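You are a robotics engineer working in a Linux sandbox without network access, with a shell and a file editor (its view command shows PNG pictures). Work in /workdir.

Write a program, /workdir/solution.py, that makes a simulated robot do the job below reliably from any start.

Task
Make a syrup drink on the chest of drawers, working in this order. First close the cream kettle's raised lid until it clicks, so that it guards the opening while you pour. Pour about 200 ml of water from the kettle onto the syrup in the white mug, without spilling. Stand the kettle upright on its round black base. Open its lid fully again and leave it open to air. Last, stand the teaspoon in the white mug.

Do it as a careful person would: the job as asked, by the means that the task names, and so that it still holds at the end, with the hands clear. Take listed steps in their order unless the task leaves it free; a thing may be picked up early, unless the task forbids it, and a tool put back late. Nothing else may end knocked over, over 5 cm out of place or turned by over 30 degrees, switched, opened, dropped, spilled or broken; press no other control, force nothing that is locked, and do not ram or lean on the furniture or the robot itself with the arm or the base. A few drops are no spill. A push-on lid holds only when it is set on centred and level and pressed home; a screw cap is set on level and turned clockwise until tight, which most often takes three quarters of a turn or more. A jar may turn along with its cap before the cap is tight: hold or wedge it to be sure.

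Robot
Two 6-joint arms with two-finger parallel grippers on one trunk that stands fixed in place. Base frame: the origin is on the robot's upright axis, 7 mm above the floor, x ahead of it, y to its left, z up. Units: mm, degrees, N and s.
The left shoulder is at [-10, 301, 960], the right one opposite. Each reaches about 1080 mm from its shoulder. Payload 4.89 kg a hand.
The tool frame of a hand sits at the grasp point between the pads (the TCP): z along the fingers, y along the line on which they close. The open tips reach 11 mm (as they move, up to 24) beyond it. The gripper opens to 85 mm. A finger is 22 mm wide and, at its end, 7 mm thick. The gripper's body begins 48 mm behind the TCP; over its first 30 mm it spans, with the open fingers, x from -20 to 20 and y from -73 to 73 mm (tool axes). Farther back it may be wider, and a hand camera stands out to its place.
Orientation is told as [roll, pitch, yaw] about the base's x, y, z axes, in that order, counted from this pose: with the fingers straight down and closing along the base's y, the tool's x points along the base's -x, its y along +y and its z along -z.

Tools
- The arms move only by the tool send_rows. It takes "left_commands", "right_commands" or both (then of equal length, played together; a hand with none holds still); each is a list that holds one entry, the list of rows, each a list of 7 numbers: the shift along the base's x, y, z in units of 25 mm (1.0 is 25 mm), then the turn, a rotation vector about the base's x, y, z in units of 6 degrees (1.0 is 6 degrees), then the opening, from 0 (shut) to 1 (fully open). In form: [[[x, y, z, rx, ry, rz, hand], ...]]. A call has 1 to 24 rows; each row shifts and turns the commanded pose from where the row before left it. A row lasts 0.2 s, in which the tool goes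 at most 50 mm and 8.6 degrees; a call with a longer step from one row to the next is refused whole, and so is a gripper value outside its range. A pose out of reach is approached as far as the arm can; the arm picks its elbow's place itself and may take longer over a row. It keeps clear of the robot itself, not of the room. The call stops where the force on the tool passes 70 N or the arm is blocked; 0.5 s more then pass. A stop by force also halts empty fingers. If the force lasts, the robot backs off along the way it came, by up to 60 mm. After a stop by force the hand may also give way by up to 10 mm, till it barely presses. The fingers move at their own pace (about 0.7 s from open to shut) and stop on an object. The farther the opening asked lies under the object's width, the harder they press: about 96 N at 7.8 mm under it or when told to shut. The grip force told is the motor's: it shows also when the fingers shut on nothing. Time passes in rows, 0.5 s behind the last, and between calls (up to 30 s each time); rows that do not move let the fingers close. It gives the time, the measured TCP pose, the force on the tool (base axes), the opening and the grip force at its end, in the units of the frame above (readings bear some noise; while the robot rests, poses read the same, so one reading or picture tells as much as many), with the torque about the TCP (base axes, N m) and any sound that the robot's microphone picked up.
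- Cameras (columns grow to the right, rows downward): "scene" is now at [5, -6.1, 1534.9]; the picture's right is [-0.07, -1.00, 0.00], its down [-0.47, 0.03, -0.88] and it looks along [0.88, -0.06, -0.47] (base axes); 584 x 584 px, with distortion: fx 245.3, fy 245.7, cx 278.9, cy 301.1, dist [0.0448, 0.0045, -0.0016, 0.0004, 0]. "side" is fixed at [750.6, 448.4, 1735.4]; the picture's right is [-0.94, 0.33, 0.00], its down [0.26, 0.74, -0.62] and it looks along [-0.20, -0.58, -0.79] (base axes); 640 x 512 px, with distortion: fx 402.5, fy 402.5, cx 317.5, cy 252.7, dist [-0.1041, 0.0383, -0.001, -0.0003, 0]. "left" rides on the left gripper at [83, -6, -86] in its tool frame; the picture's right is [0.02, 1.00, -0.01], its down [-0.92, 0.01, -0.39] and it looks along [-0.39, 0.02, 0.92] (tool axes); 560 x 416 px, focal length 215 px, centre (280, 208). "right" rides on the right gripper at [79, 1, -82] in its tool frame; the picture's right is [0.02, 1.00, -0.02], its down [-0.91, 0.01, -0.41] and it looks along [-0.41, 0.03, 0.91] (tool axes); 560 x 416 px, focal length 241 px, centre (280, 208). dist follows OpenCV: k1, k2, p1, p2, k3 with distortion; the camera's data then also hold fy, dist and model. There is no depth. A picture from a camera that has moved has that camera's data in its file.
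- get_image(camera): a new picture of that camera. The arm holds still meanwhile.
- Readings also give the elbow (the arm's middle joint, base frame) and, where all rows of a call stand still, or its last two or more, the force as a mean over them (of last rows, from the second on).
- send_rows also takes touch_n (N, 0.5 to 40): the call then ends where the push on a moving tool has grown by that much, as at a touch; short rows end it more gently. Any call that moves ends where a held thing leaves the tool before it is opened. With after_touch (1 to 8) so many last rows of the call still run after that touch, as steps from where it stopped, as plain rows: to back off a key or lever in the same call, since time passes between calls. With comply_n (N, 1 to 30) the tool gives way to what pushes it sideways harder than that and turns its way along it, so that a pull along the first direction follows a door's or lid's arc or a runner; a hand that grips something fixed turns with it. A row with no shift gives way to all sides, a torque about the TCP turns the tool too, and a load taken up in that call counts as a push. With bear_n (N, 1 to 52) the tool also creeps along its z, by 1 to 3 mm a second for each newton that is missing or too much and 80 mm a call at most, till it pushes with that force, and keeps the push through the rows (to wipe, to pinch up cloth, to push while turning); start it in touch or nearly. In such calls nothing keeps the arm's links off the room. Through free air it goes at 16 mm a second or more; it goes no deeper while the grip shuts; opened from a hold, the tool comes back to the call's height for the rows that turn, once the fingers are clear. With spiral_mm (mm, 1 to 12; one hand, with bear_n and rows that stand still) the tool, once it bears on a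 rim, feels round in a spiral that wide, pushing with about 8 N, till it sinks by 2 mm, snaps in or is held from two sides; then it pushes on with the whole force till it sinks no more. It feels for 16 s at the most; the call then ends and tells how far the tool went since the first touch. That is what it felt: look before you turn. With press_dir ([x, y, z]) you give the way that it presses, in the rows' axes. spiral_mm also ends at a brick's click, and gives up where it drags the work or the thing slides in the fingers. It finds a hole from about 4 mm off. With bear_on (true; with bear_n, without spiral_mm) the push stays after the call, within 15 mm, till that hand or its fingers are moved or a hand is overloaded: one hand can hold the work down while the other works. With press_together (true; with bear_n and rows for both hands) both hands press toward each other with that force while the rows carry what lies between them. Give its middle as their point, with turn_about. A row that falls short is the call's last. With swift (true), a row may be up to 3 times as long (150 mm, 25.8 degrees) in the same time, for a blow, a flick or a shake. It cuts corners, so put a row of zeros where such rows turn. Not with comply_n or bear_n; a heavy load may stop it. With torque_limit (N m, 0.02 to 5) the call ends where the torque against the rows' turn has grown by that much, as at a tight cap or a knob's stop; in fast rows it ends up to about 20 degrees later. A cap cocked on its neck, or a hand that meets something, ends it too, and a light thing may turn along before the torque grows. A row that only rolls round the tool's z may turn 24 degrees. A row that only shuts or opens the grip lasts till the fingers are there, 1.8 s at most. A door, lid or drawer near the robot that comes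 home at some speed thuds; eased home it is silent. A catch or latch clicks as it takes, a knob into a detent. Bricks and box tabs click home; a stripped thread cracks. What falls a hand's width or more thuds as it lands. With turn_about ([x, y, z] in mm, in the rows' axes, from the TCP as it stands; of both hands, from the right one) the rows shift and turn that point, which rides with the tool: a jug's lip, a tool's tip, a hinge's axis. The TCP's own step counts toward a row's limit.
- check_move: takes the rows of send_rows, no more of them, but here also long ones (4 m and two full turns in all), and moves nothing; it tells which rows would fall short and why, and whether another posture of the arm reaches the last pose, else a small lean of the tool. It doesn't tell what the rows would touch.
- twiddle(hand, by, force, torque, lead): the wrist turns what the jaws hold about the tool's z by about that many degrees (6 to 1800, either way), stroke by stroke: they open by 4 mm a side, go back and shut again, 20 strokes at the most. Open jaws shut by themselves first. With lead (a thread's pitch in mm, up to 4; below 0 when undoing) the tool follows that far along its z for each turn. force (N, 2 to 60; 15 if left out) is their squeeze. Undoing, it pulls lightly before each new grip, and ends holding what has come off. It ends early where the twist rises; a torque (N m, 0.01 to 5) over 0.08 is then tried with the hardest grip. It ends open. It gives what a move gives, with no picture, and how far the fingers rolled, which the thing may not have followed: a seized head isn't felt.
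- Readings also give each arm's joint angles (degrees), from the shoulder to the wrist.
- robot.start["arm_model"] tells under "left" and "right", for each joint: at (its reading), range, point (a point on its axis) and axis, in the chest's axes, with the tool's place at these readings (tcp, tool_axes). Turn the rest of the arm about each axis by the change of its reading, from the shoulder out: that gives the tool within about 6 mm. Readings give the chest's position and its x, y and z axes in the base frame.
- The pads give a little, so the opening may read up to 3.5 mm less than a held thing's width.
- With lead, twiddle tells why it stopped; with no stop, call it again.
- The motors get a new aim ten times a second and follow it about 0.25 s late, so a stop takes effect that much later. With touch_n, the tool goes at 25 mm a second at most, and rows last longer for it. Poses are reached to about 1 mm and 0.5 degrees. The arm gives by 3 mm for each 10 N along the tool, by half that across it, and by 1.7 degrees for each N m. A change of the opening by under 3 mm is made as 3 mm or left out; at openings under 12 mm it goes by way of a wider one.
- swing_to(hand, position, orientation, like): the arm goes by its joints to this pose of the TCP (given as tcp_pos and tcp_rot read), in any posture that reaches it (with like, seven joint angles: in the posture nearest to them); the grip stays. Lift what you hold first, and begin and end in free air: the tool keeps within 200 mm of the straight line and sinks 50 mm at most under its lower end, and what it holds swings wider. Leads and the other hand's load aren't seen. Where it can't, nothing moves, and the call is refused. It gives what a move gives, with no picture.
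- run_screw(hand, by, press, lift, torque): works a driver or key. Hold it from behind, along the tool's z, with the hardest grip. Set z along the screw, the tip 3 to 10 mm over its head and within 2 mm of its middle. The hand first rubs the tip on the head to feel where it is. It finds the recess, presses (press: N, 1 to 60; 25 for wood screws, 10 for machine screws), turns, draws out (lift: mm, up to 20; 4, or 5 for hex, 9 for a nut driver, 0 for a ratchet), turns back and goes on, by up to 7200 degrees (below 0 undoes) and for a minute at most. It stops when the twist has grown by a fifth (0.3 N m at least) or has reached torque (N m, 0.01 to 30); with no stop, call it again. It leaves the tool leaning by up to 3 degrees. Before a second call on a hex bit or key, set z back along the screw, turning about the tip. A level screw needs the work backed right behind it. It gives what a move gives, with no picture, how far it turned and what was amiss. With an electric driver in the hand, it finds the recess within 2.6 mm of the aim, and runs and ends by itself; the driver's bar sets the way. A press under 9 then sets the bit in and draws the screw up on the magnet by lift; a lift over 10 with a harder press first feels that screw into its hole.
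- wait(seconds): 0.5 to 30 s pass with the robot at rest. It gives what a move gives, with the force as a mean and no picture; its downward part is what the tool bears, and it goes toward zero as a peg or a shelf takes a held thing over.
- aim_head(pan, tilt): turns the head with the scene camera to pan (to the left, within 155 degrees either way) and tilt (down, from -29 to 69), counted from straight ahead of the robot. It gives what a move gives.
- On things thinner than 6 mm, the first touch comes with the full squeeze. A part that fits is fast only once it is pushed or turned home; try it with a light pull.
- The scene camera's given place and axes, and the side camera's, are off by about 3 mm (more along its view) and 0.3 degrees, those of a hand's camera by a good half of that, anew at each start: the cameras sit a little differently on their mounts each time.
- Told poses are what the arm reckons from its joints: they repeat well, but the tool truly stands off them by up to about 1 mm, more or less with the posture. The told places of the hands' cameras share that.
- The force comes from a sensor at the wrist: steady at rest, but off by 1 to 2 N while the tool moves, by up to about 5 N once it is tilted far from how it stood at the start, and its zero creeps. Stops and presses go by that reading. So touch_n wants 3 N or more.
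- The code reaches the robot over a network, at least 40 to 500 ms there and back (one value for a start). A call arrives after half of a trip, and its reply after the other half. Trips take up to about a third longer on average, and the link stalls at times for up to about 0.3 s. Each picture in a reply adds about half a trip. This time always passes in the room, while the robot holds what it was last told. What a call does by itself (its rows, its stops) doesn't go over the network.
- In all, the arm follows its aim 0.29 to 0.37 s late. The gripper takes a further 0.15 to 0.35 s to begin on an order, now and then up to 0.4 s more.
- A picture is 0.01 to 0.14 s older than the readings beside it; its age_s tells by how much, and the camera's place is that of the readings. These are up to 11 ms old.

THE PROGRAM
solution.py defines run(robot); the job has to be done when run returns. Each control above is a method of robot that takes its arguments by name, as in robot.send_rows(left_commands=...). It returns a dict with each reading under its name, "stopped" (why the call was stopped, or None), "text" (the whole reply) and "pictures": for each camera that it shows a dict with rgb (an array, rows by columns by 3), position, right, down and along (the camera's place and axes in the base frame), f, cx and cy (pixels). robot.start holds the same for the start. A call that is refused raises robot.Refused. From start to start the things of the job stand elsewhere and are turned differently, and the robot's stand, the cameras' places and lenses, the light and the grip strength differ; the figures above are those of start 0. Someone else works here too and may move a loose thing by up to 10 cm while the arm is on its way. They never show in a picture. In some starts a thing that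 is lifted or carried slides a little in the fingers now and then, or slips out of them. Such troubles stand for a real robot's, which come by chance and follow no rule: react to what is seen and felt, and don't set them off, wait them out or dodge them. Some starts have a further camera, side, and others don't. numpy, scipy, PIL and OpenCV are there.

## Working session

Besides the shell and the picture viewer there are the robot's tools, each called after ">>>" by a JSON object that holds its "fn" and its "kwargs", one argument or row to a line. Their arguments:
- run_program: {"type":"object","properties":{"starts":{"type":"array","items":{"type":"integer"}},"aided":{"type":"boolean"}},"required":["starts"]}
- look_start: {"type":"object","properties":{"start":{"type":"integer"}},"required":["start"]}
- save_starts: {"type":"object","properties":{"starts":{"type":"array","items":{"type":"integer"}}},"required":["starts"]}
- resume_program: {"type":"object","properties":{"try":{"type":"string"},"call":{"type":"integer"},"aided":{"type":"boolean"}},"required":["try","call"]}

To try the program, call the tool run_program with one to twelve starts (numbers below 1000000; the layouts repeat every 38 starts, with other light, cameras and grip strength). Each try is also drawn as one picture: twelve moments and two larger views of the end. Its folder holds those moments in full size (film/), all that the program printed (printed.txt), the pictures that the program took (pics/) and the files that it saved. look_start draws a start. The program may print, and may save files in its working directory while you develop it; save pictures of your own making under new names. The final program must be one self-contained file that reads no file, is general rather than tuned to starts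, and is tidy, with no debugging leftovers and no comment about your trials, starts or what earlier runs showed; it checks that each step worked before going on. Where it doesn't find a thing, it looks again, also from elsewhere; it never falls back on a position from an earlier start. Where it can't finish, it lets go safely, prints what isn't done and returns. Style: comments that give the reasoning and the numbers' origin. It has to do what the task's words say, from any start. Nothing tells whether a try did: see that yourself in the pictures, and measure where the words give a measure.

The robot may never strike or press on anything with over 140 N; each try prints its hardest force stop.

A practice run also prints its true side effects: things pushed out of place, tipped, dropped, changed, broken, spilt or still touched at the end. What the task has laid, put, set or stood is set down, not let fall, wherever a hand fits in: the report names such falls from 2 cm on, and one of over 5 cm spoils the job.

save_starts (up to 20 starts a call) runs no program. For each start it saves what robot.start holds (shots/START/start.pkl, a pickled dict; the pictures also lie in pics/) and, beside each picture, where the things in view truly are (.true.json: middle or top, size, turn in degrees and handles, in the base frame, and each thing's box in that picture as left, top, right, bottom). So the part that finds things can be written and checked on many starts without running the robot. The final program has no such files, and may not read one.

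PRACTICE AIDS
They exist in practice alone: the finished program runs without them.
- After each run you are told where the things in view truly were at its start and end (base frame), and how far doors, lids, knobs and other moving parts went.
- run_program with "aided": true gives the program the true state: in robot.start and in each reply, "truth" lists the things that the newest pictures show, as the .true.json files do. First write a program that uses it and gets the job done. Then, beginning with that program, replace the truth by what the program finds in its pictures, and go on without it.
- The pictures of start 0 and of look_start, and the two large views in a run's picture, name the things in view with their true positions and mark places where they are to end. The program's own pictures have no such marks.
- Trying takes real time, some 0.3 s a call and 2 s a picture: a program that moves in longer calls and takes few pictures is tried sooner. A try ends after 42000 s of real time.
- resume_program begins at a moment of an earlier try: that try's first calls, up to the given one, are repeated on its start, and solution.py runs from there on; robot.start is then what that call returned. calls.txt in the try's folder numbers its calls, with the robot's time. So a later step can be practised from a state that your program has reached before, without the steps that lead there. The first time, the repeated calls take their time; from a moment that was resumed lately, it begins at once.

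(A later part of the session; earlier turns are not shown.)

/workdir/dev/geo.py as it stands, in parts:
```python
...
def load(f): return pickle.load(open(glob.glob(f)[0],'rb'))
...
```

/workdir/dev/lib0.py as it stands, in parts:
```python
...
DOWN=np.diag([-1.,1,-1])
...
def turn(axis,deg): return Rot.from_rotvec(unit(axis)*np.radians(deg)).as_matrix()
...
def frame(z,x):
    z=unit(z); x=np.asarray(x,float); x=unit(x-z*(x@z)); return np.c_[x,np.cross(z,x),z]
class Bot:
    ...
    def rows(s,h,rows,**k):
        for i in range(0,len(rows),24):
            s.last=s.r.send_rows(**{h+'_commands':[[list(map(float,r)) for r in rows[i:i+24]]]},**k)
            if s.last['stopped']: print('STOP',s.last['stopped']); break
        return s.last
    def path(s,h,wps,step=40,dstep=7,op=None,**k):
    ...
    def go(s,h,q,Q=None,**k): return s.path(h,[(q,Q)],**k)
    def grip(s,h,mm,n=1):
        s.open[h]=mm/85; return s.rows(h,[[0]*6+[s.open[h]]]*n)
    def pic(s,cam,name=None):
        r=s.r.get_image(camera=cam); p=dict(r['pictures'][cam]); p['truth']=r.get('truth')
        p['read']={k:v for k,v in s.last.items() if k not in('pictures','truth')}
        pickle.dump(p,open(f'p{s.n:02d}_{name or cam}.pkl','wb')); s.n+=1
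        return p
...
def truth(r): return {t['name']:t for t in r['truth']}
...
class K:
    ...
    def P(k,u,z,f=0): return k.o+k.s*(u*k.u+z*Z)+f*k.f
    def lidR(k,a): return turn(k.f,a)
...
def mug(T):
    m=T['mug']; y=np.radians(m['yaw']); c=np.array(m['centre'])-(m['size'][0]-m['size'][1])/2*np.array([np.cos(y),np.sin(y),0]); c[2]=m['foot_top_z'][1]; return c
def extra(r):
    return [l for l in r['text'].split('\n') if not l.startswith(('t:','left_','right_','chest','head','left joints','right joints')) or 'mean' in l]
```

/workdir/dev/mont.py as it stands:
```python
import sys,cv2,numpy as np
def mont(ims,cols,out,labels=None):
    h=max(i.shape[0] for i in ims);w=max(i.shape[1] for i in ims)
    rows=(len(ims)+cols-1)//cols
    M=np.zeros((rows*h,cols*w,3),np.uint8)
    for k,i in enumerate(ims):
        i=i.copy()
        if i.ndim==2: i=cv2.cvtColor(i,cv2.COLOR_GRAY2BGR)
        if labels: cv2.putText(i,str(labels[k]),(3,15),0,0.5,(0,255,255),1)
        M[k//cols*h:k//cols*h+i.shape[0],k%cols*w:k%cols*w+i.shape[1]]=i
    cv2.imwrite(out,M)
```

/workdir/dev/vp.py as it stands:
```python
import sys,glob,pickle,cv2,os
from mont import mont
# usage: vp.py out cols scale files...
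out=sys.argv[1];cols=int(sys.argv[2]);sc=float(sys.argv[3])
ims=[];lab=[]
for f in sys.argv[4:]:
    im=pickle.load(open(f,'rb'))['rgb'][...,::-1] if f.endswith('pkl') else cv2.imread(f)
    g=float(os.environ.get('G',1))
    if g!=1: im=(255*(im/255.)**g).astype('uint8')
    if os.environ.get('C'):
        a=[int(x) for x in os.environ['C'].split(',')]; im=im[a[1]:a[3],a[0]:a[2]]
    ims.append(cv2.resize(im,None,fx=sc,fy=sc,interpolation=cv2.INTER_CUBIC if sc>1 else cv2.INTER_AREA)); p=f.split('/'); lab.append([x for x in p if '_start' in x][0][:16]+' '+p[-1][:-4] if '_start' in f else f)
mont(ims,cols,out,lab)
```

View /tmp/a.png

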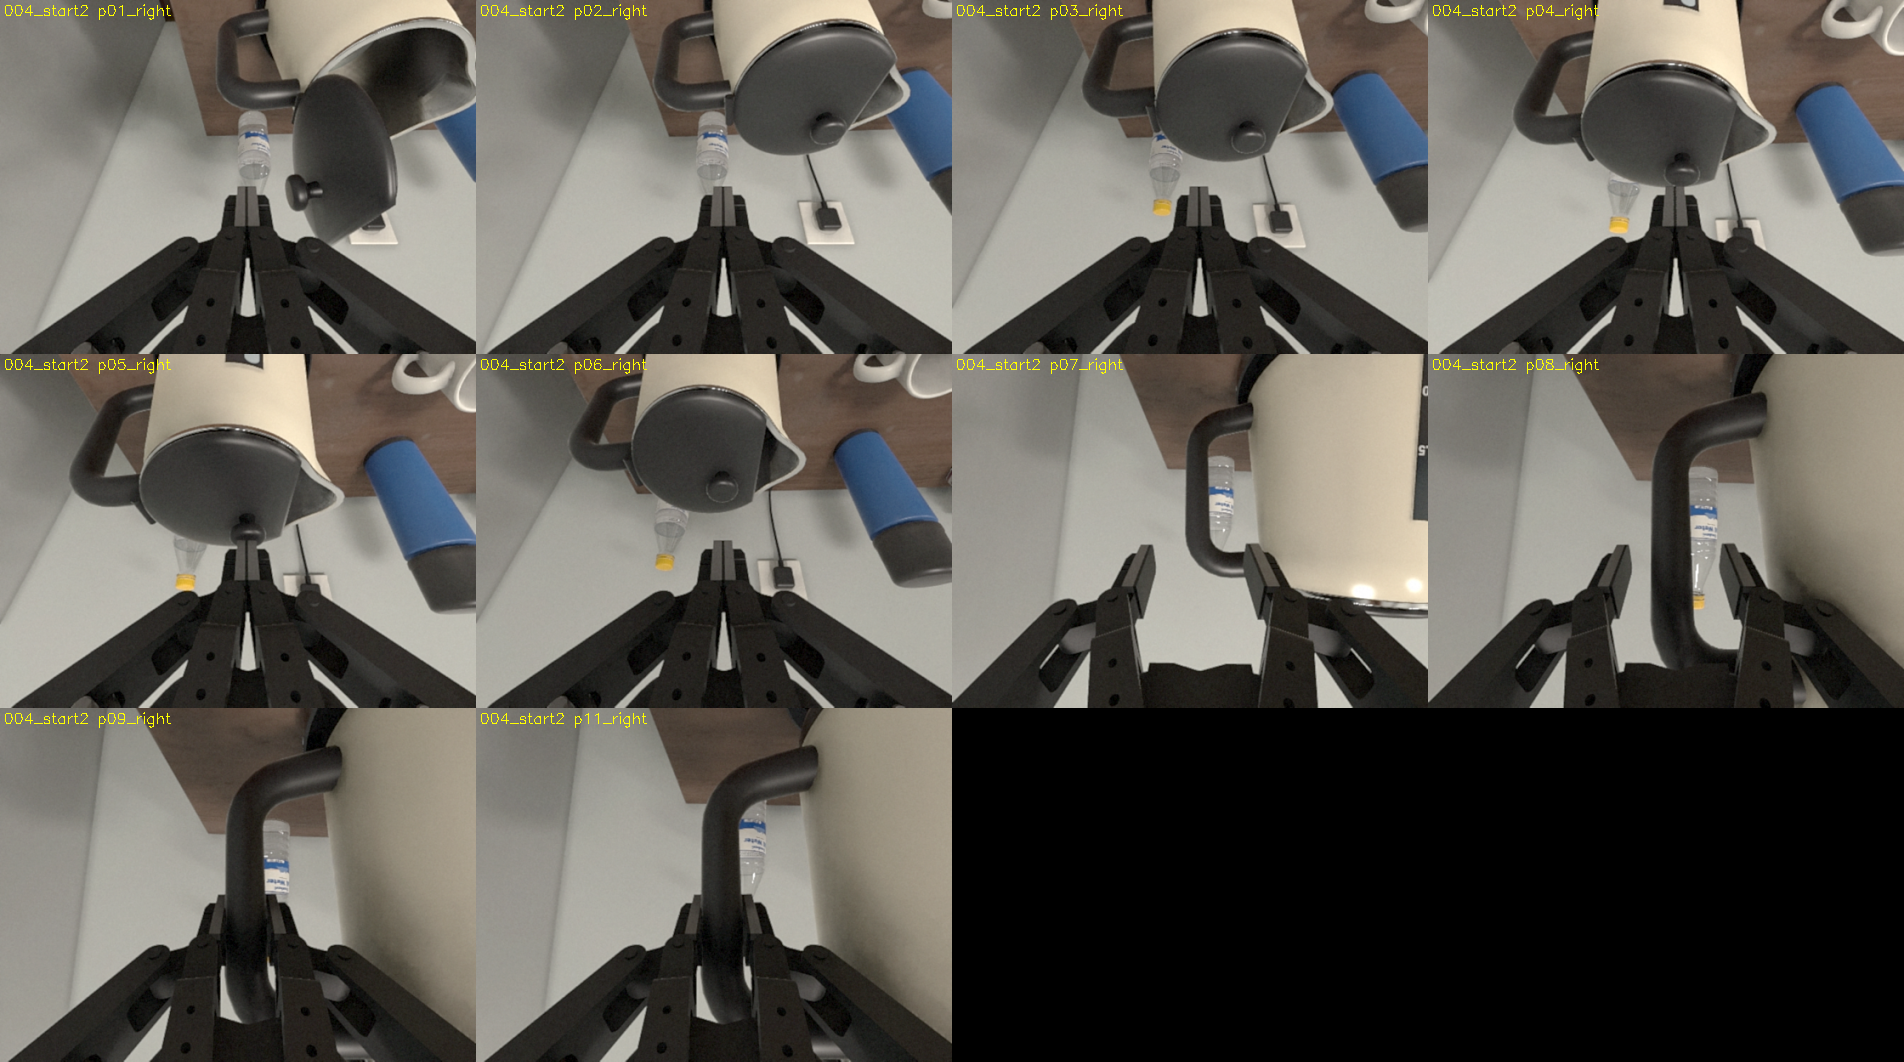

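```bash
cd /workdir; cat > dev/e3.py <<'E'
def run(robot):
    b=Bot(robot); T=truth(robot.start); k=K(T); M=mug(T)
    def sh(tag):
        l=b.last;t=truth(l); h='right'
        print(tag,l['t'],l[h+'_tcp_pos'],l[h+'_tcp_rot'],'F',l.get(h+'_mean force',l[h+'_force']),l[h+'_wrist_torque'],l[h+'_finger_gap'],[x for x in extra(l) if 'mean' not in x],t.get('kettle lid',{}).get('now'),[t['kettle'][a] for a in('centre','tilt','yaw')] if 'kettle' in t else None)
    RL=turn(Z,-40)@DOWN
    b.path('left',[(M+[-70,70,300],RL),(M+[-60,60,150],RL)]); robot.aim_head(pan=0,tilt=42); b.pic('scene'); b.pic('left')
    c=np.radians(50); R=frame(k.f*np.cos(c)-Z*np.sin(c),-Z)
    kn=lambda a,back=12:(k.L(a,74.5,25)-k.lidR(a)@R[:,2]*back,k.lidR(a)@R)
    b.path('right',[(kn(82,100)[0]+[0,0,100],R),kn(82,70)],op=50); sh('pre'); b.pic('right')
    b.go('right',*kn(82),step=15); sh('in'); b.pic('right')
    b.grip('right',18,2); sh('grip'); b.pic('right')
    for a in [60,40,20,6]:
        b.path('right',[kn(a+14),kn(a+7),kn(a)]); sh(a)
    b.pic('right')
    b.rows('right',[[0,0,-1/25,0,0,0,b.open['right']]]*14,touch_n=15); sh('press'); b.pic('right')
    b.grip('right',55); b.go('right',*kn(0,70)); sh('off')
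    c=np.radians(35); R=frame(k.f*np.cos(c)-Z*np.sin(c),-Z); R=turn(k.f,-3.4)@R
    G=k.P(-122,132)
    b.path('right',[(k.P(-122,280,-100),R),(G-R[:,2]*90,R)],op=55); sh('pregrasp')
    b.go('right',G-R[:,2]*3,R,step=15); b.last=robot.wait(seconds=2); sh('in')
    b.grip('right',0,3); sh('grip')
    p0,R0=b.pose('right'); lip=k.P(83,194)
    def pose(L,a): Q=turn(k.f,-a); return L+Q@(p0-lip),Q@R0
    b.go('right',*pose(lip+[0,0,50],0),step=5); b.last=robot.wait(seconds=2); sh('lift')
    def at(a):
        h=max(M[2]+25,k.table+45+194*np.cos(np.radians(a)))
        L=M-k.u*12; L[2]=h
        return pose(L,a)
    b.path('right',[pose(lip+[0,0,50]+k.u*60,20),at(35)],step=10,dstep=3); sh(35)
    w0=None
    for a in np.arange(40,100,2):
        b.go('right',*at(a),dstep=1); 
        b.last=robot.wait(seconds=1); sh(a); b.pic('left',f'L{a}')
        w=b.last['right_mean force'][2]
        if w0 is None: w0=w
        if w-w0>1.6: break
    b.pic('scene'); b.pic('side')
    b.path('right',[at(x) for x in np.arange(a-4,39,-4)]+[at(40)],dstep=4); b.last=robot.wait(seconds=2); sh('back'); b.pic('left')
    b.path('right',[pose(lip+[0,0,50]+k.u*60,20),pose(lip+[0,0,50],0)],step=10,dstep=3); b.last=robot.wait(seconds=2); sh('up'); b.pic('left')
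    b.go('right',*pose(lip+[0,0,10],0),step=10)
    b.rows('right',[[0,0,-1/25,0,0,0,0]]*18,touch_n=10); sh('down')
    b.grip('right',55,2); sh('open'); b.go('right',G-R[:,2]*90,R,step=15); sh('out')
    print(b.last['truth'])
E
cat dev/lib0.py dev/e3.py > solution.py
```

```text
(no output)
```

>>> {"fn": "run_program", "kwargs": {
  "starts": [2],
  "aided": true
}}

```text
start 2: the program ran to its end; ended at 125 s after 98 calls; force stops 0; side effects: none; picture: runs/005_start2/film.png
truly, at the start (base frame, mm): kettle lid middle [742.0, -316.0, 1060.0], turned to 82.0 degrees (shut 0.0, open 82.0); kettle middle [744.0, -295.0, 905.0], turned -96.0 degrees; mug middle [747.0, -41.0, 839.0], turned -76.0 degrees; kettle base middle [747.0, -264.0, 804.0], turned -96.0 degrees; teaspoon middle [825.0, 252.0, 800.0], turned -68.0 degrees
truly, at the end (base frame, mm): kettle lid middle [748.0, -267.0, 1007.0], turned to 2.9 degrees (shut 0.0, open 82.0); kettle middle [745.0, -294.0, 905.0], turned -96.0 degrees; mug middle [747.0, -41.0, 839.0], turned -76.0 degrees; kettle base middle [747.0, -264.0, 804.0], turned -96.0 degrees; teaspoon middle [825.0, 252.0, 800.0], turned -68.0 degrees; kettle switch middle [648.0, -308.0, 830.0], turned to 0.0 degrees (shut 0.0, open 14.0); flask cup middle [910.0, -19.0, 1021.0], turned -110.0 degrees; tumbler middle [705.0, 164.0, 838.0], turned -58.0 degrees; vacuum flask middle [910.0, -19.0, 917.0], turned -110.0 degrees; lid middle [947.0, -375.0, 999.0], turned -134.0 degrees; water bottle middle [947.0, -375.0, 897.0], turned -134.0 degrees; kettle base cord middle [948.0, -186.0, 836.0]; top chest drawer middle [739.0, -74.0, 674.0], slid to 0.0 (shut 0.0, open 337.0); lid middle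 [985.0, 235.0, 898.0], turned -71.0 degrees; kettle base plug middle [1020.0, -170.0, 1009.0], turned -96.0 degrees; tea tin middle [985.0, 235.0, 848.0], turned -71.0 degrees
truly, parts that move: kettle lid turns from 0 (shut) to 82 (open) degrees: 82 at the start, 2.9 to 82 on the way, 2.9 at the end; top chest drawer slides from 0 (shut) to 337 (open) mm: 0 at the start, 0 to 0 on the way, 0 at the end; kettle switch turns from 0 (shut) to 14 (open) degrees: 0 at the start, 0 to 0 on the way, 0 at the end
 [0.99, -0.11, 0.0], 'pivot': [741.0, -324.0, 1004.0], 'now': 2.9, 'shut_open': [0.0, 82.0]}, {'name': 'kettle', 'centre': [745.0, -294.0, 905.0], 'size': [215.0, 153.0, 192.0], 'yaw': -96.0, 'tilt': 0, 'foot_top_z': [808.0, 1001.0], 'handles': [[735.0, -386.0, 920.0]]}, {'name': 'mug', 'centre': [747.0, -41.0, 839.0], 'size': [114.0, 77.0, 93.0], 'yaw': -76.0, 'tilt': 0, 'foot_top_z': [793.0, 886.0], 'handles': [[760.0, -92.0, 847.0]]}, {'name': 'kettle base', 'centre': [747.0, -264.0, 804.0], 'size': [176.0, 176.0, 23.0], 'yaw': -96.0, 'tilt': 0, 'foot_top_z': [793.0, 815.0]}, {'name': 'teaspoon', 'centre': [825.0, 252.0, 800.0], 'size': [137.0, 28.0, 14.0], 'yaw': -68.0, 'tilt': 0, 'foot_top_z': [793.0, 807.0], 'handles': [[817.0, 270.0, 799.0]]}, {'name': 'kettle switch', 'centre': [648.0, -308.0, 830.0], 'handles': [[643.0, -310.0, 834.0]], 'moves': 'turns', 'axis': [0.4, -0.91, 0.0], 'pivot': [683.0, -292.0, 830.0], 'now': 0.0, 'shut_open': [0.0, 14.0]}, {'name': 'flask cup', 'centre': [910.0, -19.0, 1021.0], 'size': [72.0, 71.0, 65.0], 'yaw': -110.0, 'tilt': 0, 'foot_top_z': [988.0, 1053.0]}, {'name': 'tumbler', 'centre': [705.0, 164.0, 838.0], 'size': [79.0, 77.0, 90.0], 'yaw': -58.0, 'tilt': 0, 'foot_top_z': [793.0, 883.0]}, {'name': 'vacuum flask', 'centre':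 [910.0, -19.0, 917.0], 'size': [75.0, 75.0, 249.0], 'yaw': -110.0, 'tilt': 0, 'foot_top_z': [793.0, 1041.0]}, {'name': 'lid', 'centre': [947.0, -375.0, 999.0], 'size': [31.0, 31.0, 13.0], 'yaw': -134.0, 'tilt': 0, 'foot_top_z': [993.0, 1005.0]}, {'name': 'water bottle', 'centre': [947.0, -375.0, 897.0], 'size': [63.0, 63.0, 209.0], 'yaw': -134.0, 'tilt': 0, 'foot_top_z': [793.0, 1002.0]}, {'name': 'kettle base cord', 'centre': [948.0, -186.0, 836.0], 'corners': [[1018.0, -171.0, 860.0], [983.0, -158.0, 797.0], [830.0, -272.0, 803.0], [830.0, -272.0, 803.0]], 'top_z': 979.0}, {'name': 'top chest drawer', 'centre': [739.0, -74.0, 674.0], 'handles': [[590.0, 139.0, 692.0], [552.0, -254.0, 692.0]], 'moves': 'slides', 'axis': [-1.0, 0.1, 0.0], 'now': 0.0, 'shut_open': [0.0, 337.0]}, {'name': 'lid', 'centre': [985.0, 235.0, 898.0], 'size': [80.0, 80.0, 18.0], 'yaw': -71.0, 'tilt': 0, 'foot_top_z': [889.0, 907.0]}, {'name': 'kettle base plug', 'centre': [1020.0, -170.0, 1009.0], 'size': [35.0, 39.0, 42.0], 'yaw': -96.0, 'tilt': 90, 'foot_top_z': [989.0, 1029.0]}, {'name': 'tea tin', 'centre': [985.0, 235.0, 848.0], 'size': [72.0, 72.0, 111.0], 'yaw': -71.0, 'tilt': 0, 'foot_top_z': [793.0, 904.0]}]
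```

```bash
cd /workdir; R=$(ls -d runs/* | tail -1); cut -c1-220 $R/printed.txt
```

```text
STOP stopped in row 21 (right hand): the arm was blocked; the commanded pose is now the measured one
pre 9.5 [688.2, -386.6, 1097.6] [77.6, -9.8, -45.2] F [-1.5, 2.2, -2.2] [0.32, -0.39, -0.41] 50.5 ['the right forearm leant on something, up to 43 N', 'stops so far: 1', 'stopped in row 21 (right hand): the arm was block
in 11.3 [730.8, -347.1, 1081.6] [83.8, -5.4, -45.7] F [-1.2, 2.0, -2.8] [0.42, -0.42, -0.35] 50.5 ['the right forearm leant on something, up to 7 N', 'stops so far: 1'] 82.0 [[744.0, -295.0, 905.0], 0, -96.0]
grip 13.7 [730.7, -347.3, 1081.5] [83.8, -5.4, -45.7] F [-1.38, 2.34, -1.87] [0.23, -0.2, -0.36] 23.2 ['stops so far: 1'] 82.0 [[744.0, -295.0, 905.0], 0, -96.0]
60 15.5 [733.3, -316.3, 1084.4] [66.5, -19.4, -42.0] F [-1.1, 1.3, 4.0] [0.14, -0.53, -0.23] 23.2 ['stops so far: 1'] 59.9 [[743.0, -295.0, 905.0], 0, -96.0]
40 16.9 [736.5, -288.1, 1077.3] [47.4, -29.5, -34.4] F [-1.3, 4.0, 3.1] [0.18, -0.58, -0.01] 23.2 ['stops so far: 1'] 39.6 [[744.0, -294.0, 905.0], 0, -97.0]
20 18.4 [739.3, -266.8, 1061.3] [25.2, -37.1, -22.1] F [-0.3, 4.3, 5.6] [-0.16, -0.35, -0.09] 23.2 ['stops so far: 1'] 19.2 [[744.0, -294.0, 905.0], 0, -97.0]
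6 19.7 [740.0, -254.4, 1045.4] [7.5, -39.6, -10.8] F [-1.6, 4.0, 4.6] [-0.35, -0.3, -0.13] 23.2 ['stops so far: 1'] 4.9 [[744.0, -294.0, 905.0], 0, -96.0]
STOP stopped in row 13 (right hand): the force on the tool changed by as much as was asked; the commanded pose now lies on the row's line, as far along as the tool got
press 23.0 [739.7, -252.5, 1042.4] [5.7, -40.2, -9.8] F [1.7, 4.1, 2.0] [-0.14, -0.27, -0.04] 23.2 ['stops so far: 1', "stopped in row 13 (right hand): the force on the tool changed by as much as was asked; the commanded
off 25.9 [704.9, -248.7, 1080.7] [0.7, -40.2, -6.9] F [-0.6, 0.7, -1.6] [-0.06, -0.28, -0.1] 55.2 ['stops so far: 1'] 2.9 [[744.0, -294.0, 905.0], 0, -96.0]
pregrasp 28.0 [660.5, -371.3, 990.6] [-5.8, -54.8, -1.3] F [-1.3, 1.9, -2.0] [-0.13, -0.44, -0.22] 55.2 ['stops so far: 1'] 2.9 [[744.0, -294.0, 905.0], 0, -96.0]
in 32.5 [733.6, -383.3, 939.3] [-5.7, -54.7, -1.3] F [-0.87, 1.98, -2.08] [-0.17, -0.39, -0.26] 55.2 ['stops so far: 1'] 2.9 [[744.0, -294.0, 905.0], 0, -96.0]
grip 34.4 [733.9, -383.2, 939.4] [-6.1, -54.9, -0.9] F [-0.68, 2.39, -1.31] [0.09, -0.13, -0.53] 22.3 ['stops so far: 1'] 2.9 [[744.0, -295.0, 905.0], 0, -96.0]
lift 39.6 [733.0, -383.6, 988.8] [-6.0, -54.8, -1.0] F [-1.07, 1.79, -14.86] [-1.44, -0.32, -0.24] 22.3 ['stops so far: 1'] 2.9 [[743.0, -295.0, 954.0], 0, -96.0]
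35 44.5 [719.4, -232.9, 1063.9] [-53.7, -40.0, 35.2] F [-0.6, 2.8, -14.6] [-0.99, -0.27, -0.32] 22.3 ['stops so far: 1'] 2.9 [[726.0, -180.0, 984.0], 35, -96.0]
40 48.0 [720.5, -227.5, 1071.3] [-58.8, -36.3, 38.8] F [-0.67, 3.37, -14.88] [-0.87, -0.35, -0.32] 22.3 ['stops so far: 1'] 2.9 [[726.0, -182.0, 987.0], 40, -96.0]
42 50.8 [720.5, -223.6, 1073.1] [-60.9, -35.1, 40.0] F [-0.98, 3.3, -14.88] [-0.81, -0.3, -0.35] 22.3 ['stops so far: 1'] 2.9 [[726.0, -181.0, 987.0], 42, -96.0]
44 53.6 [720.8, -219.6, 1075.2] [-62.3, -33.6, 40.4] F [-1.01, 3.19, -14.74] [-0.77, -0.32, -0.33] 22.3 ['stops so far: 1'] 2.9 [[726.0, -180.0, 988.0], 44, -96.0]
46 56.4 [721.6, -216.8, 1076.6] [-63.9, -32.1, 41.2] F [-0.76, 3.34, -14.88] [-0.76, -0.38, -0.33] 22.3 ['stops so far: 1'] 2.9 [[726.0, -180.0, 988.0], 46, -96.0]
48 59.1 [721.9, -213.5, 1077.6] [-65.2, -30.7, 42.4] F [-0.89, 3.43, -15.09] [-0.69, -0.36, -0.34] 22.3 ['stops so far: 1'] 2.9 [[726.0, -180.0, 988.0], 48, -96.0]
50 62.1 [722.2, -208.5, 1080.1] [-66.7, -29.1, 43.1] F [-0.91, 3.5, -15.05] [-0.66, -0.43, -0.31] 22.3 ['stops so far: 1'] 2.9 [[726.0, -178.0, 989.0], 50, -96.0]
52 65.1 [722.3, -205.0, 1079.3] [-68.8, -27.5, 43.7] F [-1.14, 3.84, -14.68] [-0.58, -0.35, -0.4] 22.3 ['stops so far: 1'] 2.9 [[726.0, -178.0, 987.0], 52, -96.0]
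54 67.8 [722.6, -200.3, 1080.6] [-70.0, -26.1, 44.8] F [-0.93, 3.5, -14.73] [-0.51, -0.38, -0.31] 22.3 ['stops so far: 1'] 2.9 [[726.0, -176.0, 987.0], 54, -96.0]
56 70.6 [724.4, -196.2, 1080.9] [-71.4, -24.5, 44.8] F [-1.07, 3.87, -15.09] [-0.52, -0.44, -0.37] 22.3 ['stops so far: 1'] 2.9 [[727.0, -176.0, 987.0], 56, -96.0]
58 73.4 [723.6, -192.0, 1080.2] [-72.4, -22.9, 45.6] F [-1.2, 3.87, -15.01] [-0.42, -0.44, -0.31] 22.3 ['stops so far: 1'] 2.9 [[726.0, -174.0, 986.0], 58, -96.0]
60 76.3 [724.7, -186.1, 1079.9] [-73.8, -21.7, 45.7] F [-1.0, 3.82, -15.17] [-0.4, -0.4, -0.35] 22.3 ['stops so far: 1'] 2.9 [[727.0, -171.0, 985.0], 60, -97.0]
62 79.3 [724.9, -181.6, 1079.2] [-75.6, -19.8, 46.8] F [-0.81, 4.27, -15.05] [-0.32, -0.39, -0.42] 22.3 ['stops so far: 1'] 2.9 [[727.0, -171.0, 984.0], 62, -96.0]
64 82.1 [725.7, -175.8, 1078.2] [-76.4, -18.0, 46.9] F [-0.91, 4.29, -15.03] [-0.28, -0.4, -0.43] 22.3 ['stops so far: 1'] 2.9 [[727.0, -168.0, 983.0], 64, -96.0]
66 85.0 [726.3, -170.4, 1078.1] [-77.8, -16.6, 47.2] F [-0.93, 4.29, -15.05] [-0.2, -0.39, -0.39] 22.3 ['stops so far: 1'] 2.9 [[727.0, -166.0, 982.0], 66, -96.0]
68 87.9 [726.9, -164.6, 1075.6] [-79.1, -15.1, 47.6] F [-0.91, 4.37, -15.55] [-0.22, -0.49, -0.38] 22.3 ['stops so far: 1'] 2.9 [[728.0, -163.0, 979.0], 68, -96.0]
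70 90.9 [727.7, -159.2, 1080.5] [-80.4, -13.6, 47.9] F [-0.83, 4.63, -15.3] [-0.11, -0.4, -0.43] 22.3 ['stops so far: 1'] 2.9 [[728.0, -161.0, 984.0], 70, -97.0]
72 93.9 [728.3, -152.8, 1084.7] [-81.5, -11.7, 48.1] F [-1.13, 4.64, -15.52] [-0.07, -0.46, -0.43] 22.3 ['stops so far: 1'] 2.9 [[728.0, -158.0, 989.0], 72, -96.0]
74 96.6 [728.4, -147.5, 1088.6] [-82.6, -9.8, 48.3] F [-1.08, 4.93, -15.32] [0.0, -0.48, -0.43] 22.3 ['stops so far: 1'] 2.9 [[728.0, -156.0, 993.0], 74, -96.0]
76 99.5 [728.7, -140.7, 1092.5] [-83.8, -8.7, 49.1] F [-2.41, 3.14, -14.72] [0.41, -0.27, -0.06] 22.3 ['stops so far: 1'] 2.9 [[728.0, -152.0, 997.0], 76, -96.0]
78 102.5 [729.7, -134.5, 1094.4] [-84.1, -7.4, 50.3] F [-6.11, -1.29, -11.97] [0.23, -0.69, 0.0] 22.3 ['stops so far: 1'] 2.9 [[729.0, -148.0, 999.0], 77, -93.0]
back 108.7 [720.5, -226.6, 1073.2] [-59.0, -35.0, 36.9] F [-0.64, 3.51, -14.55] [-0.91, -0.36, -0.34] 22.3 ['stops so far: 1'] 2.9 [[726.0, -182.0, 988.0], 41, -97.0]
up 116.4 [733.3, -382.3, 989.0] [-6.1, -55.0, -1.0] F [-0.8, 2.02, -13.94] [-1.39, -0.26, -0.21] 22.3 ['stops so far: 1'] 2.9 [[744.0, -294.0, 954.0], 0, -96.0]
STOP stopped in row 16 (right hand): the force on the tool changed by as much as was asked; the commanded pose now lies on the row's line, as far along as the tool got
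down 121.7 [734.1, -382.8, 939.2] [-5.7, -54.9, -1.4] F [-1.0, 2.1, -12.0] [-1.14, -0.09, -0.22] 22.3 ['stops so far: 1', "stopped in row 16 (right hand): the force on the tool changed by as much as was asked; the comman
open 123.4 [734.6, -382.6, 939.3] [-6.0, -54.9, -1.0] F [-0.85, 1.98, -3.6] [-0.13, -0.38, -0.25] 55.5 ['stops so far: 1'] 2.9 [[745.0, -294.0, 905.0], 0, -96.0]
out 125.3 [661.6, -372.7, 989.0] [-6.0, -55.0, -1.0] F [-0.3, 1.7, -2.1] [-0.11, -0.34, -0.23] 55.5 ['stops so far: 1'] 2.9 [[745.0, -294.0, 905.0], 0, -96.0]
[{'name': 'kettle lid', 'centre': [748.0, -267.0, 1007.0], 'handles': [[749.0, -252.0, 1030.0]], 'moves': 'turns', 'axis': [0.99, -0.11, 0.0], 'pivot': [741.0, -324.0, 1004.0], 'now': 2.9, 'shut_open': [0.0, 82.0]}, {'na
```

```bash
cd /workdir; R=runs/005_start2; ls $R | tr '\n' ' '; ls -l --time-style=full-iso $R/pics | awk '{print $7,$9}' | grep png | sed -n '1p;5p;10p;20p;30p;$p'; G=0.7 python3 dev/vp.py /tmp/a.png 3 1.1 $R/p01*.pkl $R/*L60.pkl $R/*L70.pkl $R/*L74.pkl $R/*L78.pkl $R/p28*.pkl
```

```text
calls.txt film film.png p00_scene.pkl p01_left.pkl p02_right.pkl p03_right.pkl p04_right.pkl p05_right.pkl p06_right.pkl p07_L40.pkl p08_L42.pkl p09_L44.pkl p10_L46.pkl p11_L48.pkl p12_L50.pkl p13_L52.pkl p14_L54.pkl p15_L56.pkl p16_L58.pkl p17_L60.pkl p18_L62.pkl p19_L64.pkl p20_L66.pkl p21_L68.pkl p22_L70.pkl p23_L72.pkl p24_L74.pkl p25_L76.pkl p26_L78.pkl p27_scene.pkl p28_side.pkl p29_left.pkl p30_left.pkl pics printed.txt solution.py 00:00:00.000000000 000_left.png
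00:00:00.000000000 003_scene.png
00:00:00.000000000 017_right.png
00:00:00.000000000 064_left.png
00:00:00.000000000 099_left.png
00:00:00.000000000 112_left.png
```

View /tmp/a.png

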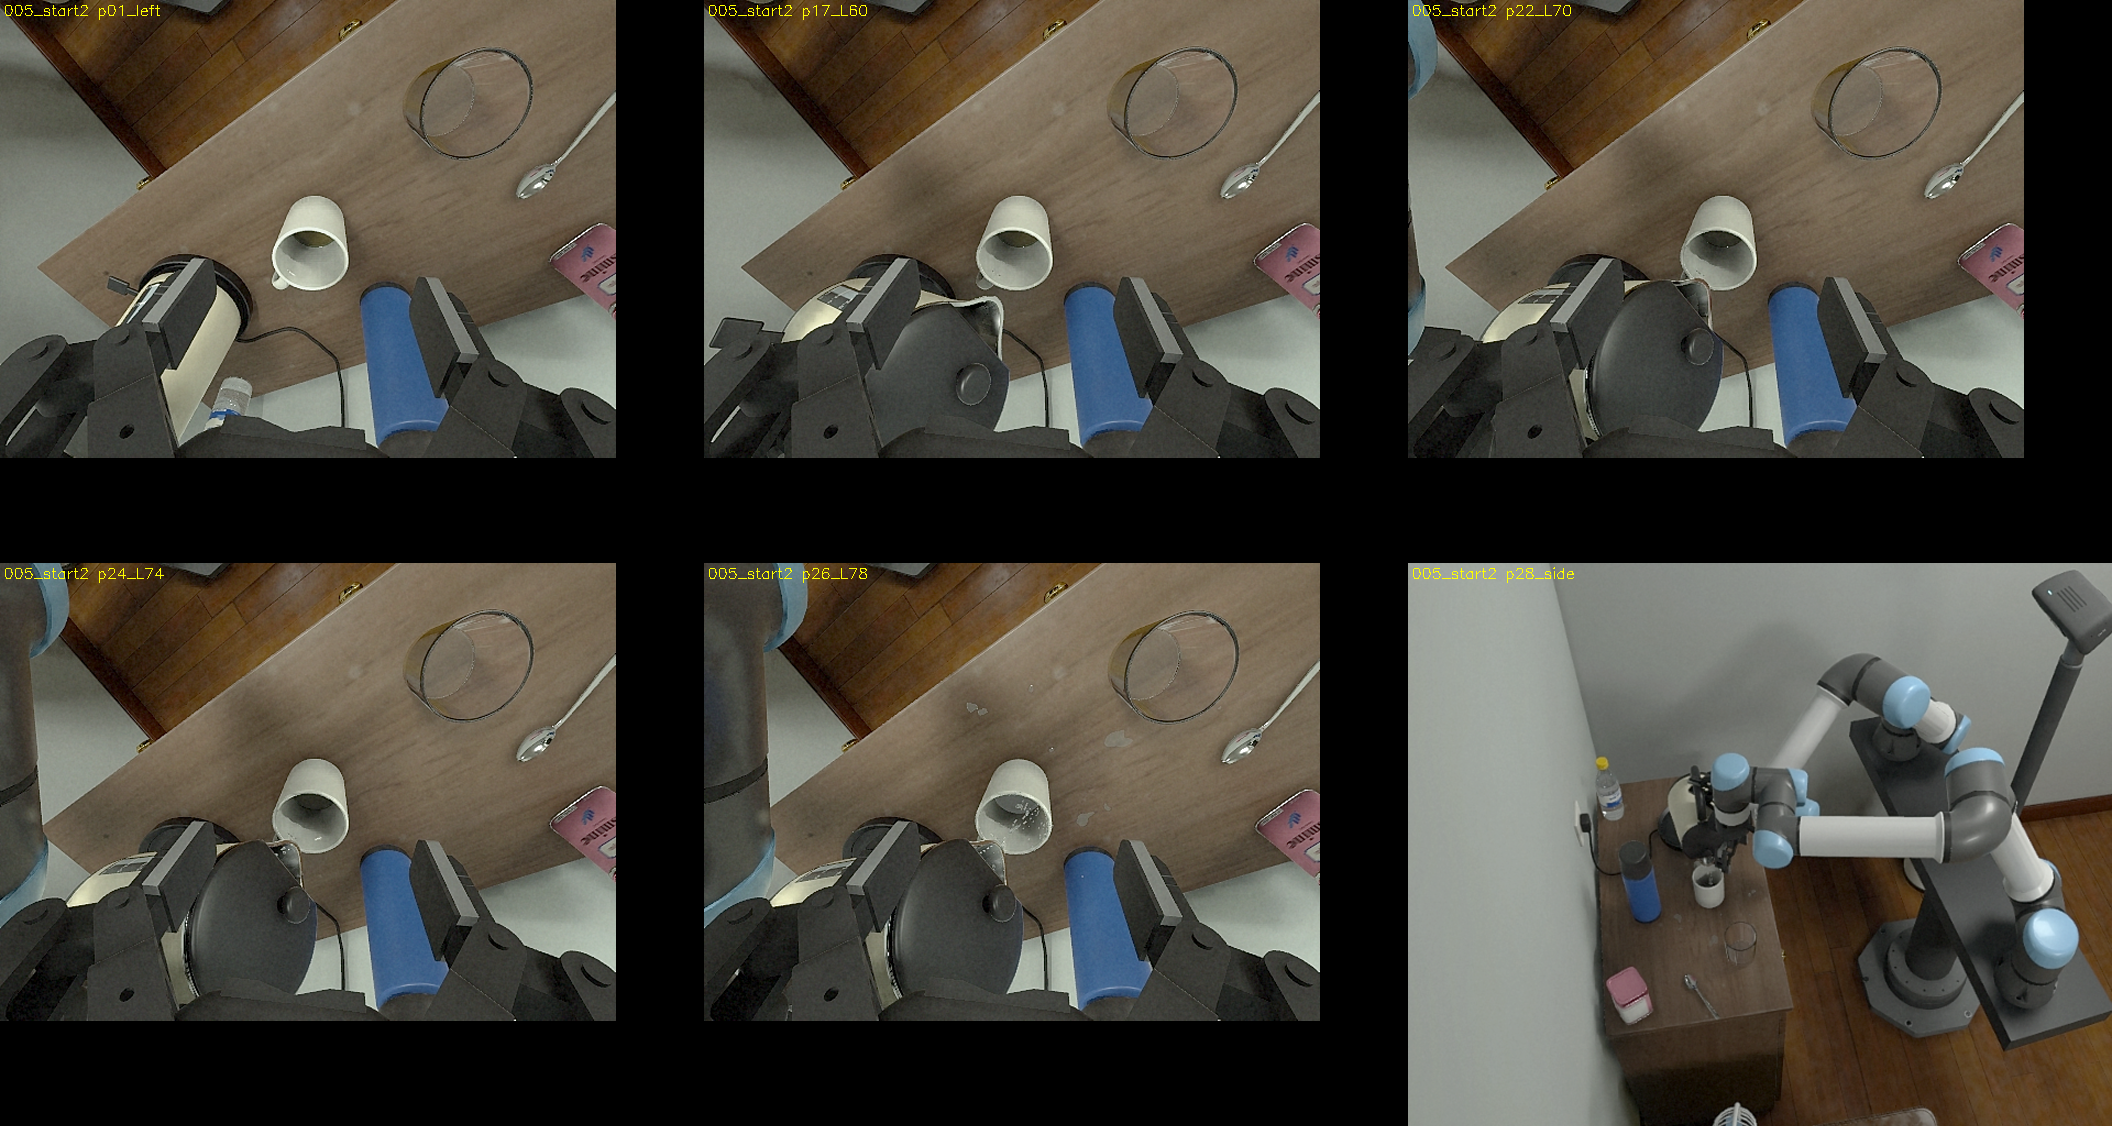

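View /workdir/runs/005_start2/film.png

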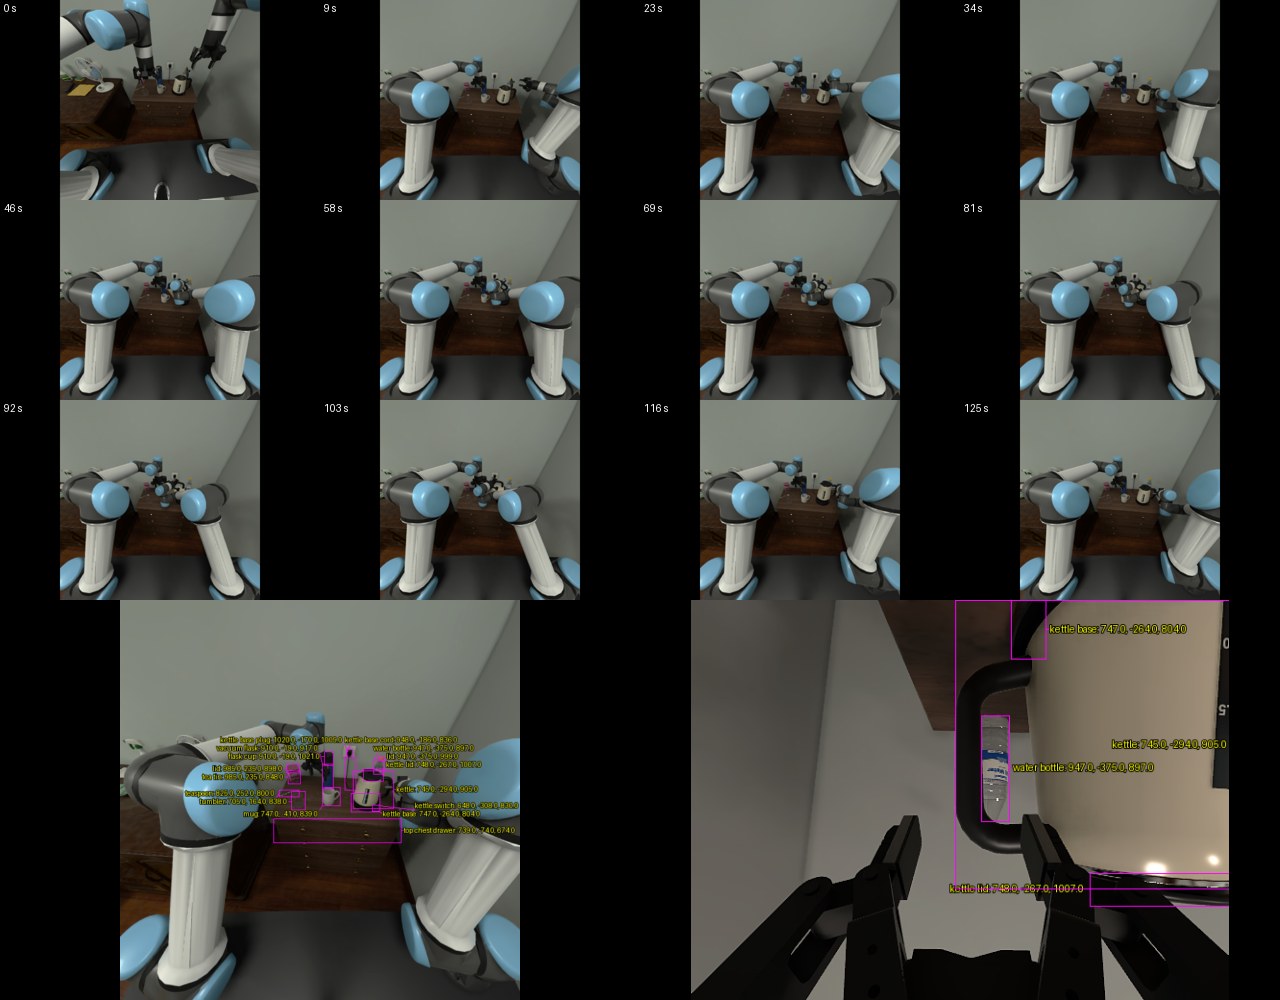

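```bash
cd /workdir; R=runs/005_start2; C=200,110,400,310 G=0.8 python3 dev/vp.py /tmp/a.png 3 3 $R/p01*.pkl $R/*L74.pkl $R/*L76.pkl $R/*L78.pkl $R/p29*.pkl $R/p30*.pkl; cd dev; python3 -c "
from geo import *
for n in (23,24,25,26):
    r=load(f'../runs/005_start2/p{n}*')['read']; print(r['left_mean force'],r['left_wrist_torque'],r['left_tcp_pos'],r['right_joint angles'])
print(load('../runs/005_start2/p02*')['read']['text'])
"
```

```text
[-0.08, 0.04, 0.15] [0.0, -0.05, 0.02] [682.7, 36.9, 1036.5] [29.0, 42.3, 0.0, 86.7, 196.8, 157.6, -57.5]
[-0.12, 0.01, 0.17] [0.01, 0.05, 0.01] [682.7, 36.9, 1036.5] [29.5, 43.3, 0.0, 85.1, 198.2, 158.7, -61.1]
[0.81, 1.93, -1.31] [-0.07, -0.1, -0.04] [682.9, 37.2, 1036.4] [30.0, 44.4, 0.0, 83.5, 200.5, 159.1, -65.0]
[4.68, 6.44, -3.63] [-0.45, 0.17, -0.07] [684.1, 39.2, 1034.5] [30.3, 44.7, 0.0, 83.0, 201.7, 158.5, -67.6]
t: 9.5
left_tcp_pos: [682.7, 37.2, 1036.6]
left_tcp_rot: [0.0, 0.1, -40.0]
left_force: [-0.1, 0.3, -0.9]
left_wrist_torque: [-0.05, -0.02, 0.01]
left_finger_gap: 85.2
left_gripper_force: 0.0
left_joint angles: [21.0, 32.6, 0.0, 63.2, 95.7, 90.0, -18.9]
left_elbow: [270.9, 330.9, 1317.9]
right_tcp_pos: [688.2, -386.6, 1097.6]
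right_tcp_rot: [77.6, -9.8, -45.2]
right_force: [-1.5, 2.2, -2.2]
right_wrist_torque: [0.32, -0.39, -0.41]
right_finger_gap: 50.5
right_gripper_force: 0.0
right_joint angles: [-32.1, 17.6, 0.0, 120.9, 188.8, 19.4, 42.0]
right_elbow: [171.9, -482.2, 1365.0]
right joints allow a turn about the tool's z of: [130.0, -210.0]
the right forearm leant on something, up to 43 N
chest position: [-0.0, 0.2, 959.8]
chest axes: [[1.0, 0.0, 0.0], [0.0, 1.0, -0.0001], [0.0, 0.0001, 1.0]]
head pan, tilt: [0.0, 42.0]
stops so far: 1
stopped in row 21 (right hand): the arm was blocked; the commanded pose is now the measured one
```

View /tmp/a.png

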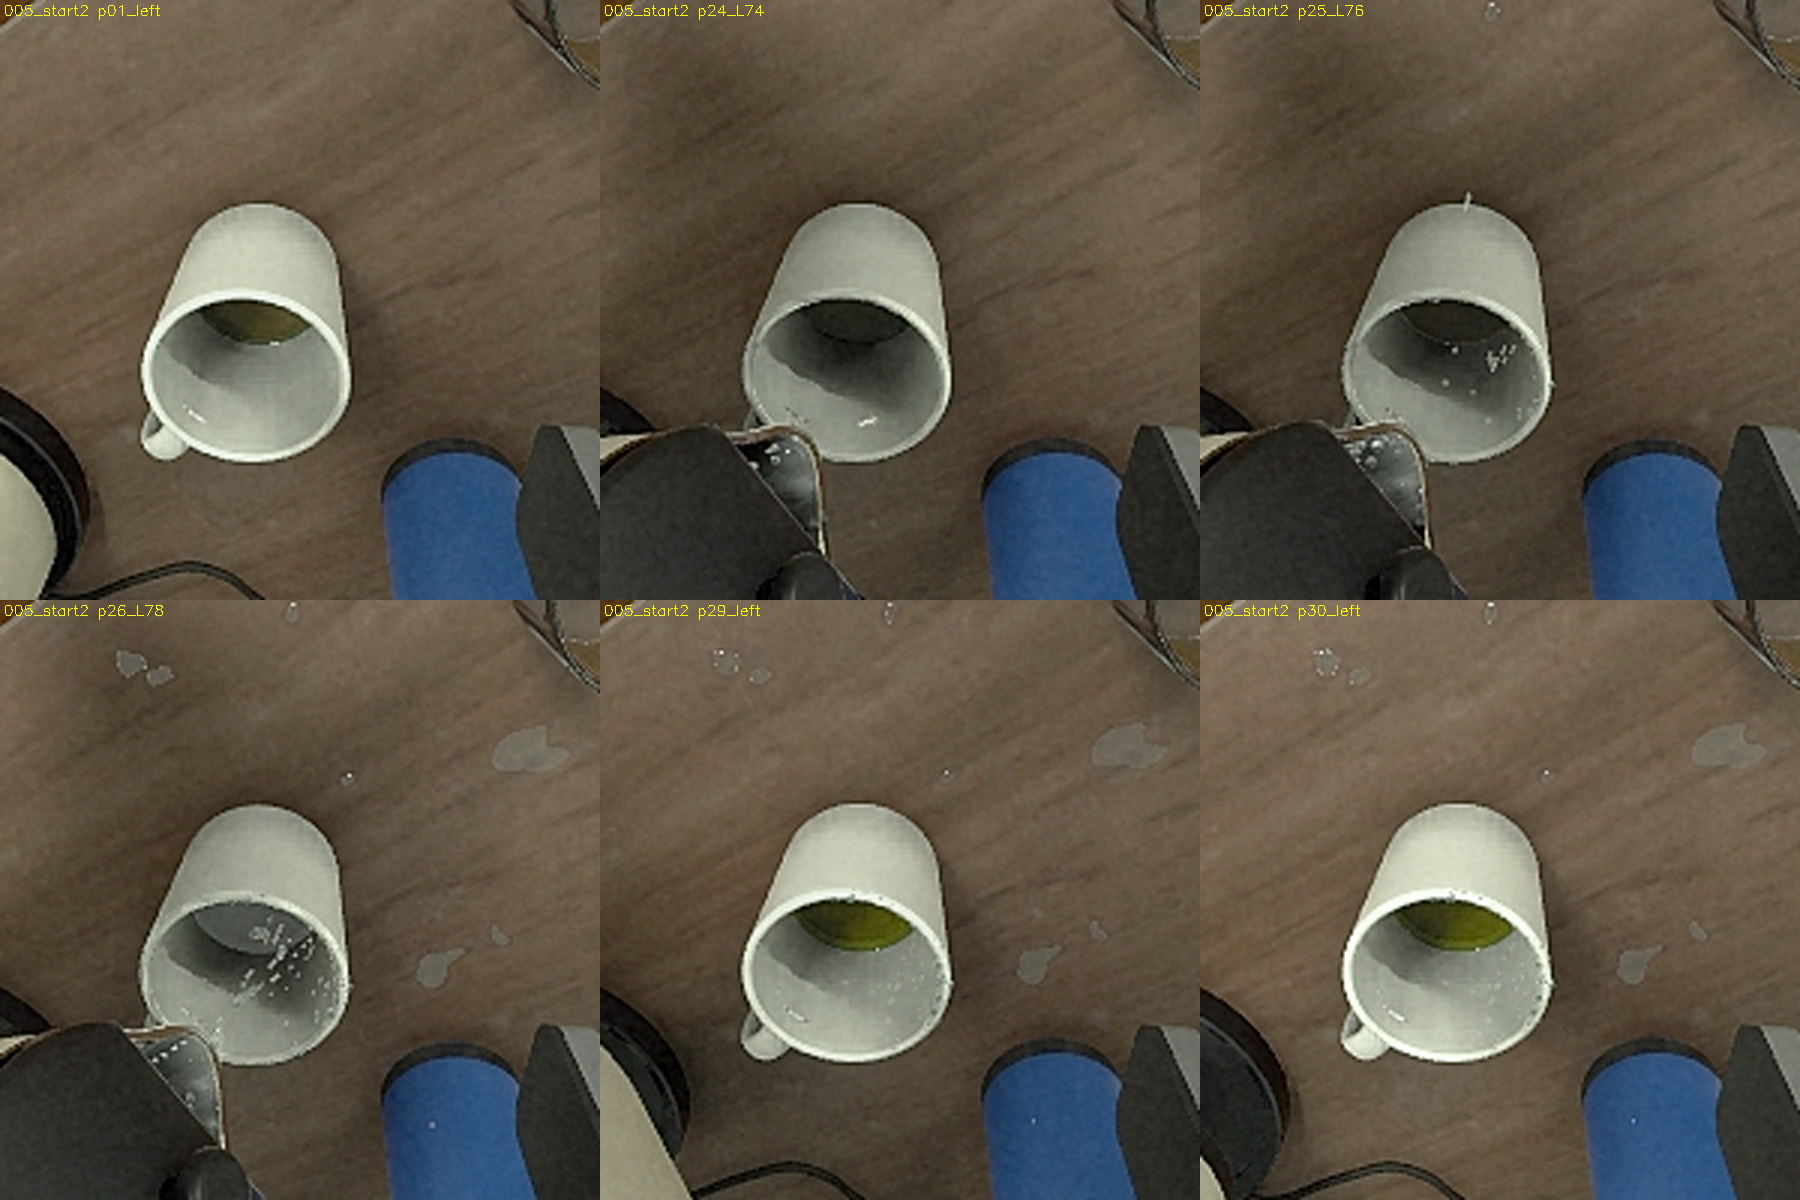

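```bash
cd /workdir; cat > dev/e4.py <<'E'
def run(robot):
    b=Bot(robot); T=truth(robot.start); k=K(T); M=mug(T)
    def sh(tag):
        l=b.last;t=truth(l); h='right'
        print(tag,l['t'],l[h+'_tcp_pos'],'F',l.get(h+'_mean force',l[h+'_force']),l[h+'_wrist_torque'],l[h+'_finger_gap'],l[h+'_gripper_force'],[x[:40] for x in extra(l) if 'mean' not in x],t.get('kettle lid',{}).get('now'),[t['kettle'][a] for a in('centre','tilt','yaw')] if 'kettle' in t else None)
    b.go('left',[600,330,1250]); b.pic('left'); b.go('right',[580,-330,1250]); b.pic('right')
    robot.aim_head(pan=0,tilt=42); b.pic('scene')
    c=np.radians(35); R=frame(k.f*np.cos(c)-Z*np.sin(c),-Z)
    kn=lambda a,back=0:(k.L(a,74.5,24)-k.lidR(a)@R@[4,0,14+back],k.lidR(a)@R)
    b.path('right',[(kn(82,60)[0]+[0,0,30],R),kn(82,45)],op=50); sh('pre'); b.pic('right')
    b.go('right',*kn(82),step=15); sh('in')
    b.grip('right',20,1); sh('grip'); b.pic('right')
    b.path('right',[kn(a) for a in np.linspace(77,5,12)]); sh('down')
    b.grip('right',45); b.go('right',*kn(3,40)); sh('off')
    RP=frame(k.f*0.5-Z*0.866,-k.f)
    b.path('right',[(k.L(3,74.5,70)-RP[:,2]*24,RP)]); b.go('right',k.L(3,74.5,42)-RP@[11,0,24],RP,op=0,step=8)
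    b.rows('right',[[0,0,-2/25,0,0,0,0]]*10,touch_n=4); sh('touch'); b.pic('right')
    for i in range(14):
        b.rows('right',[[0,0,-1/25,0,0,0,0]]); sh('p')
        if 'click' in b.last['text']: break
    print([x for x in b.last.keys() if not x.startswith(('left','right'))], b.last.get('heard'))
    b.path('right',[(k.L(3,74.5,70)-RP[:,2]*24,RP)]); b.go('right',*kn(0,45),op=50); b.go('right',*kn(0),step=15); sh('in')
    b.grip('right',0,1); sh('grip'); b.pic('right')
    for i in range(10):
        b.rows('right',[[0,0,1/25,0,0,0,0]]); sh('pull')
        if truth(b.last)['kettle lid']['now']>4: break
    else: return
    b.path('right',[kn(a) for a in np.linspace(10,82,12)]); sh('up')
    b.grip('right',45); sh('let'); b.go('right',*kn(82,45),step=15); b.last=robot.wait(seconds=2); sh('off')
E
cat dev/lib0.py dev/e4.py > solution.py
```

```text
(no output)
```

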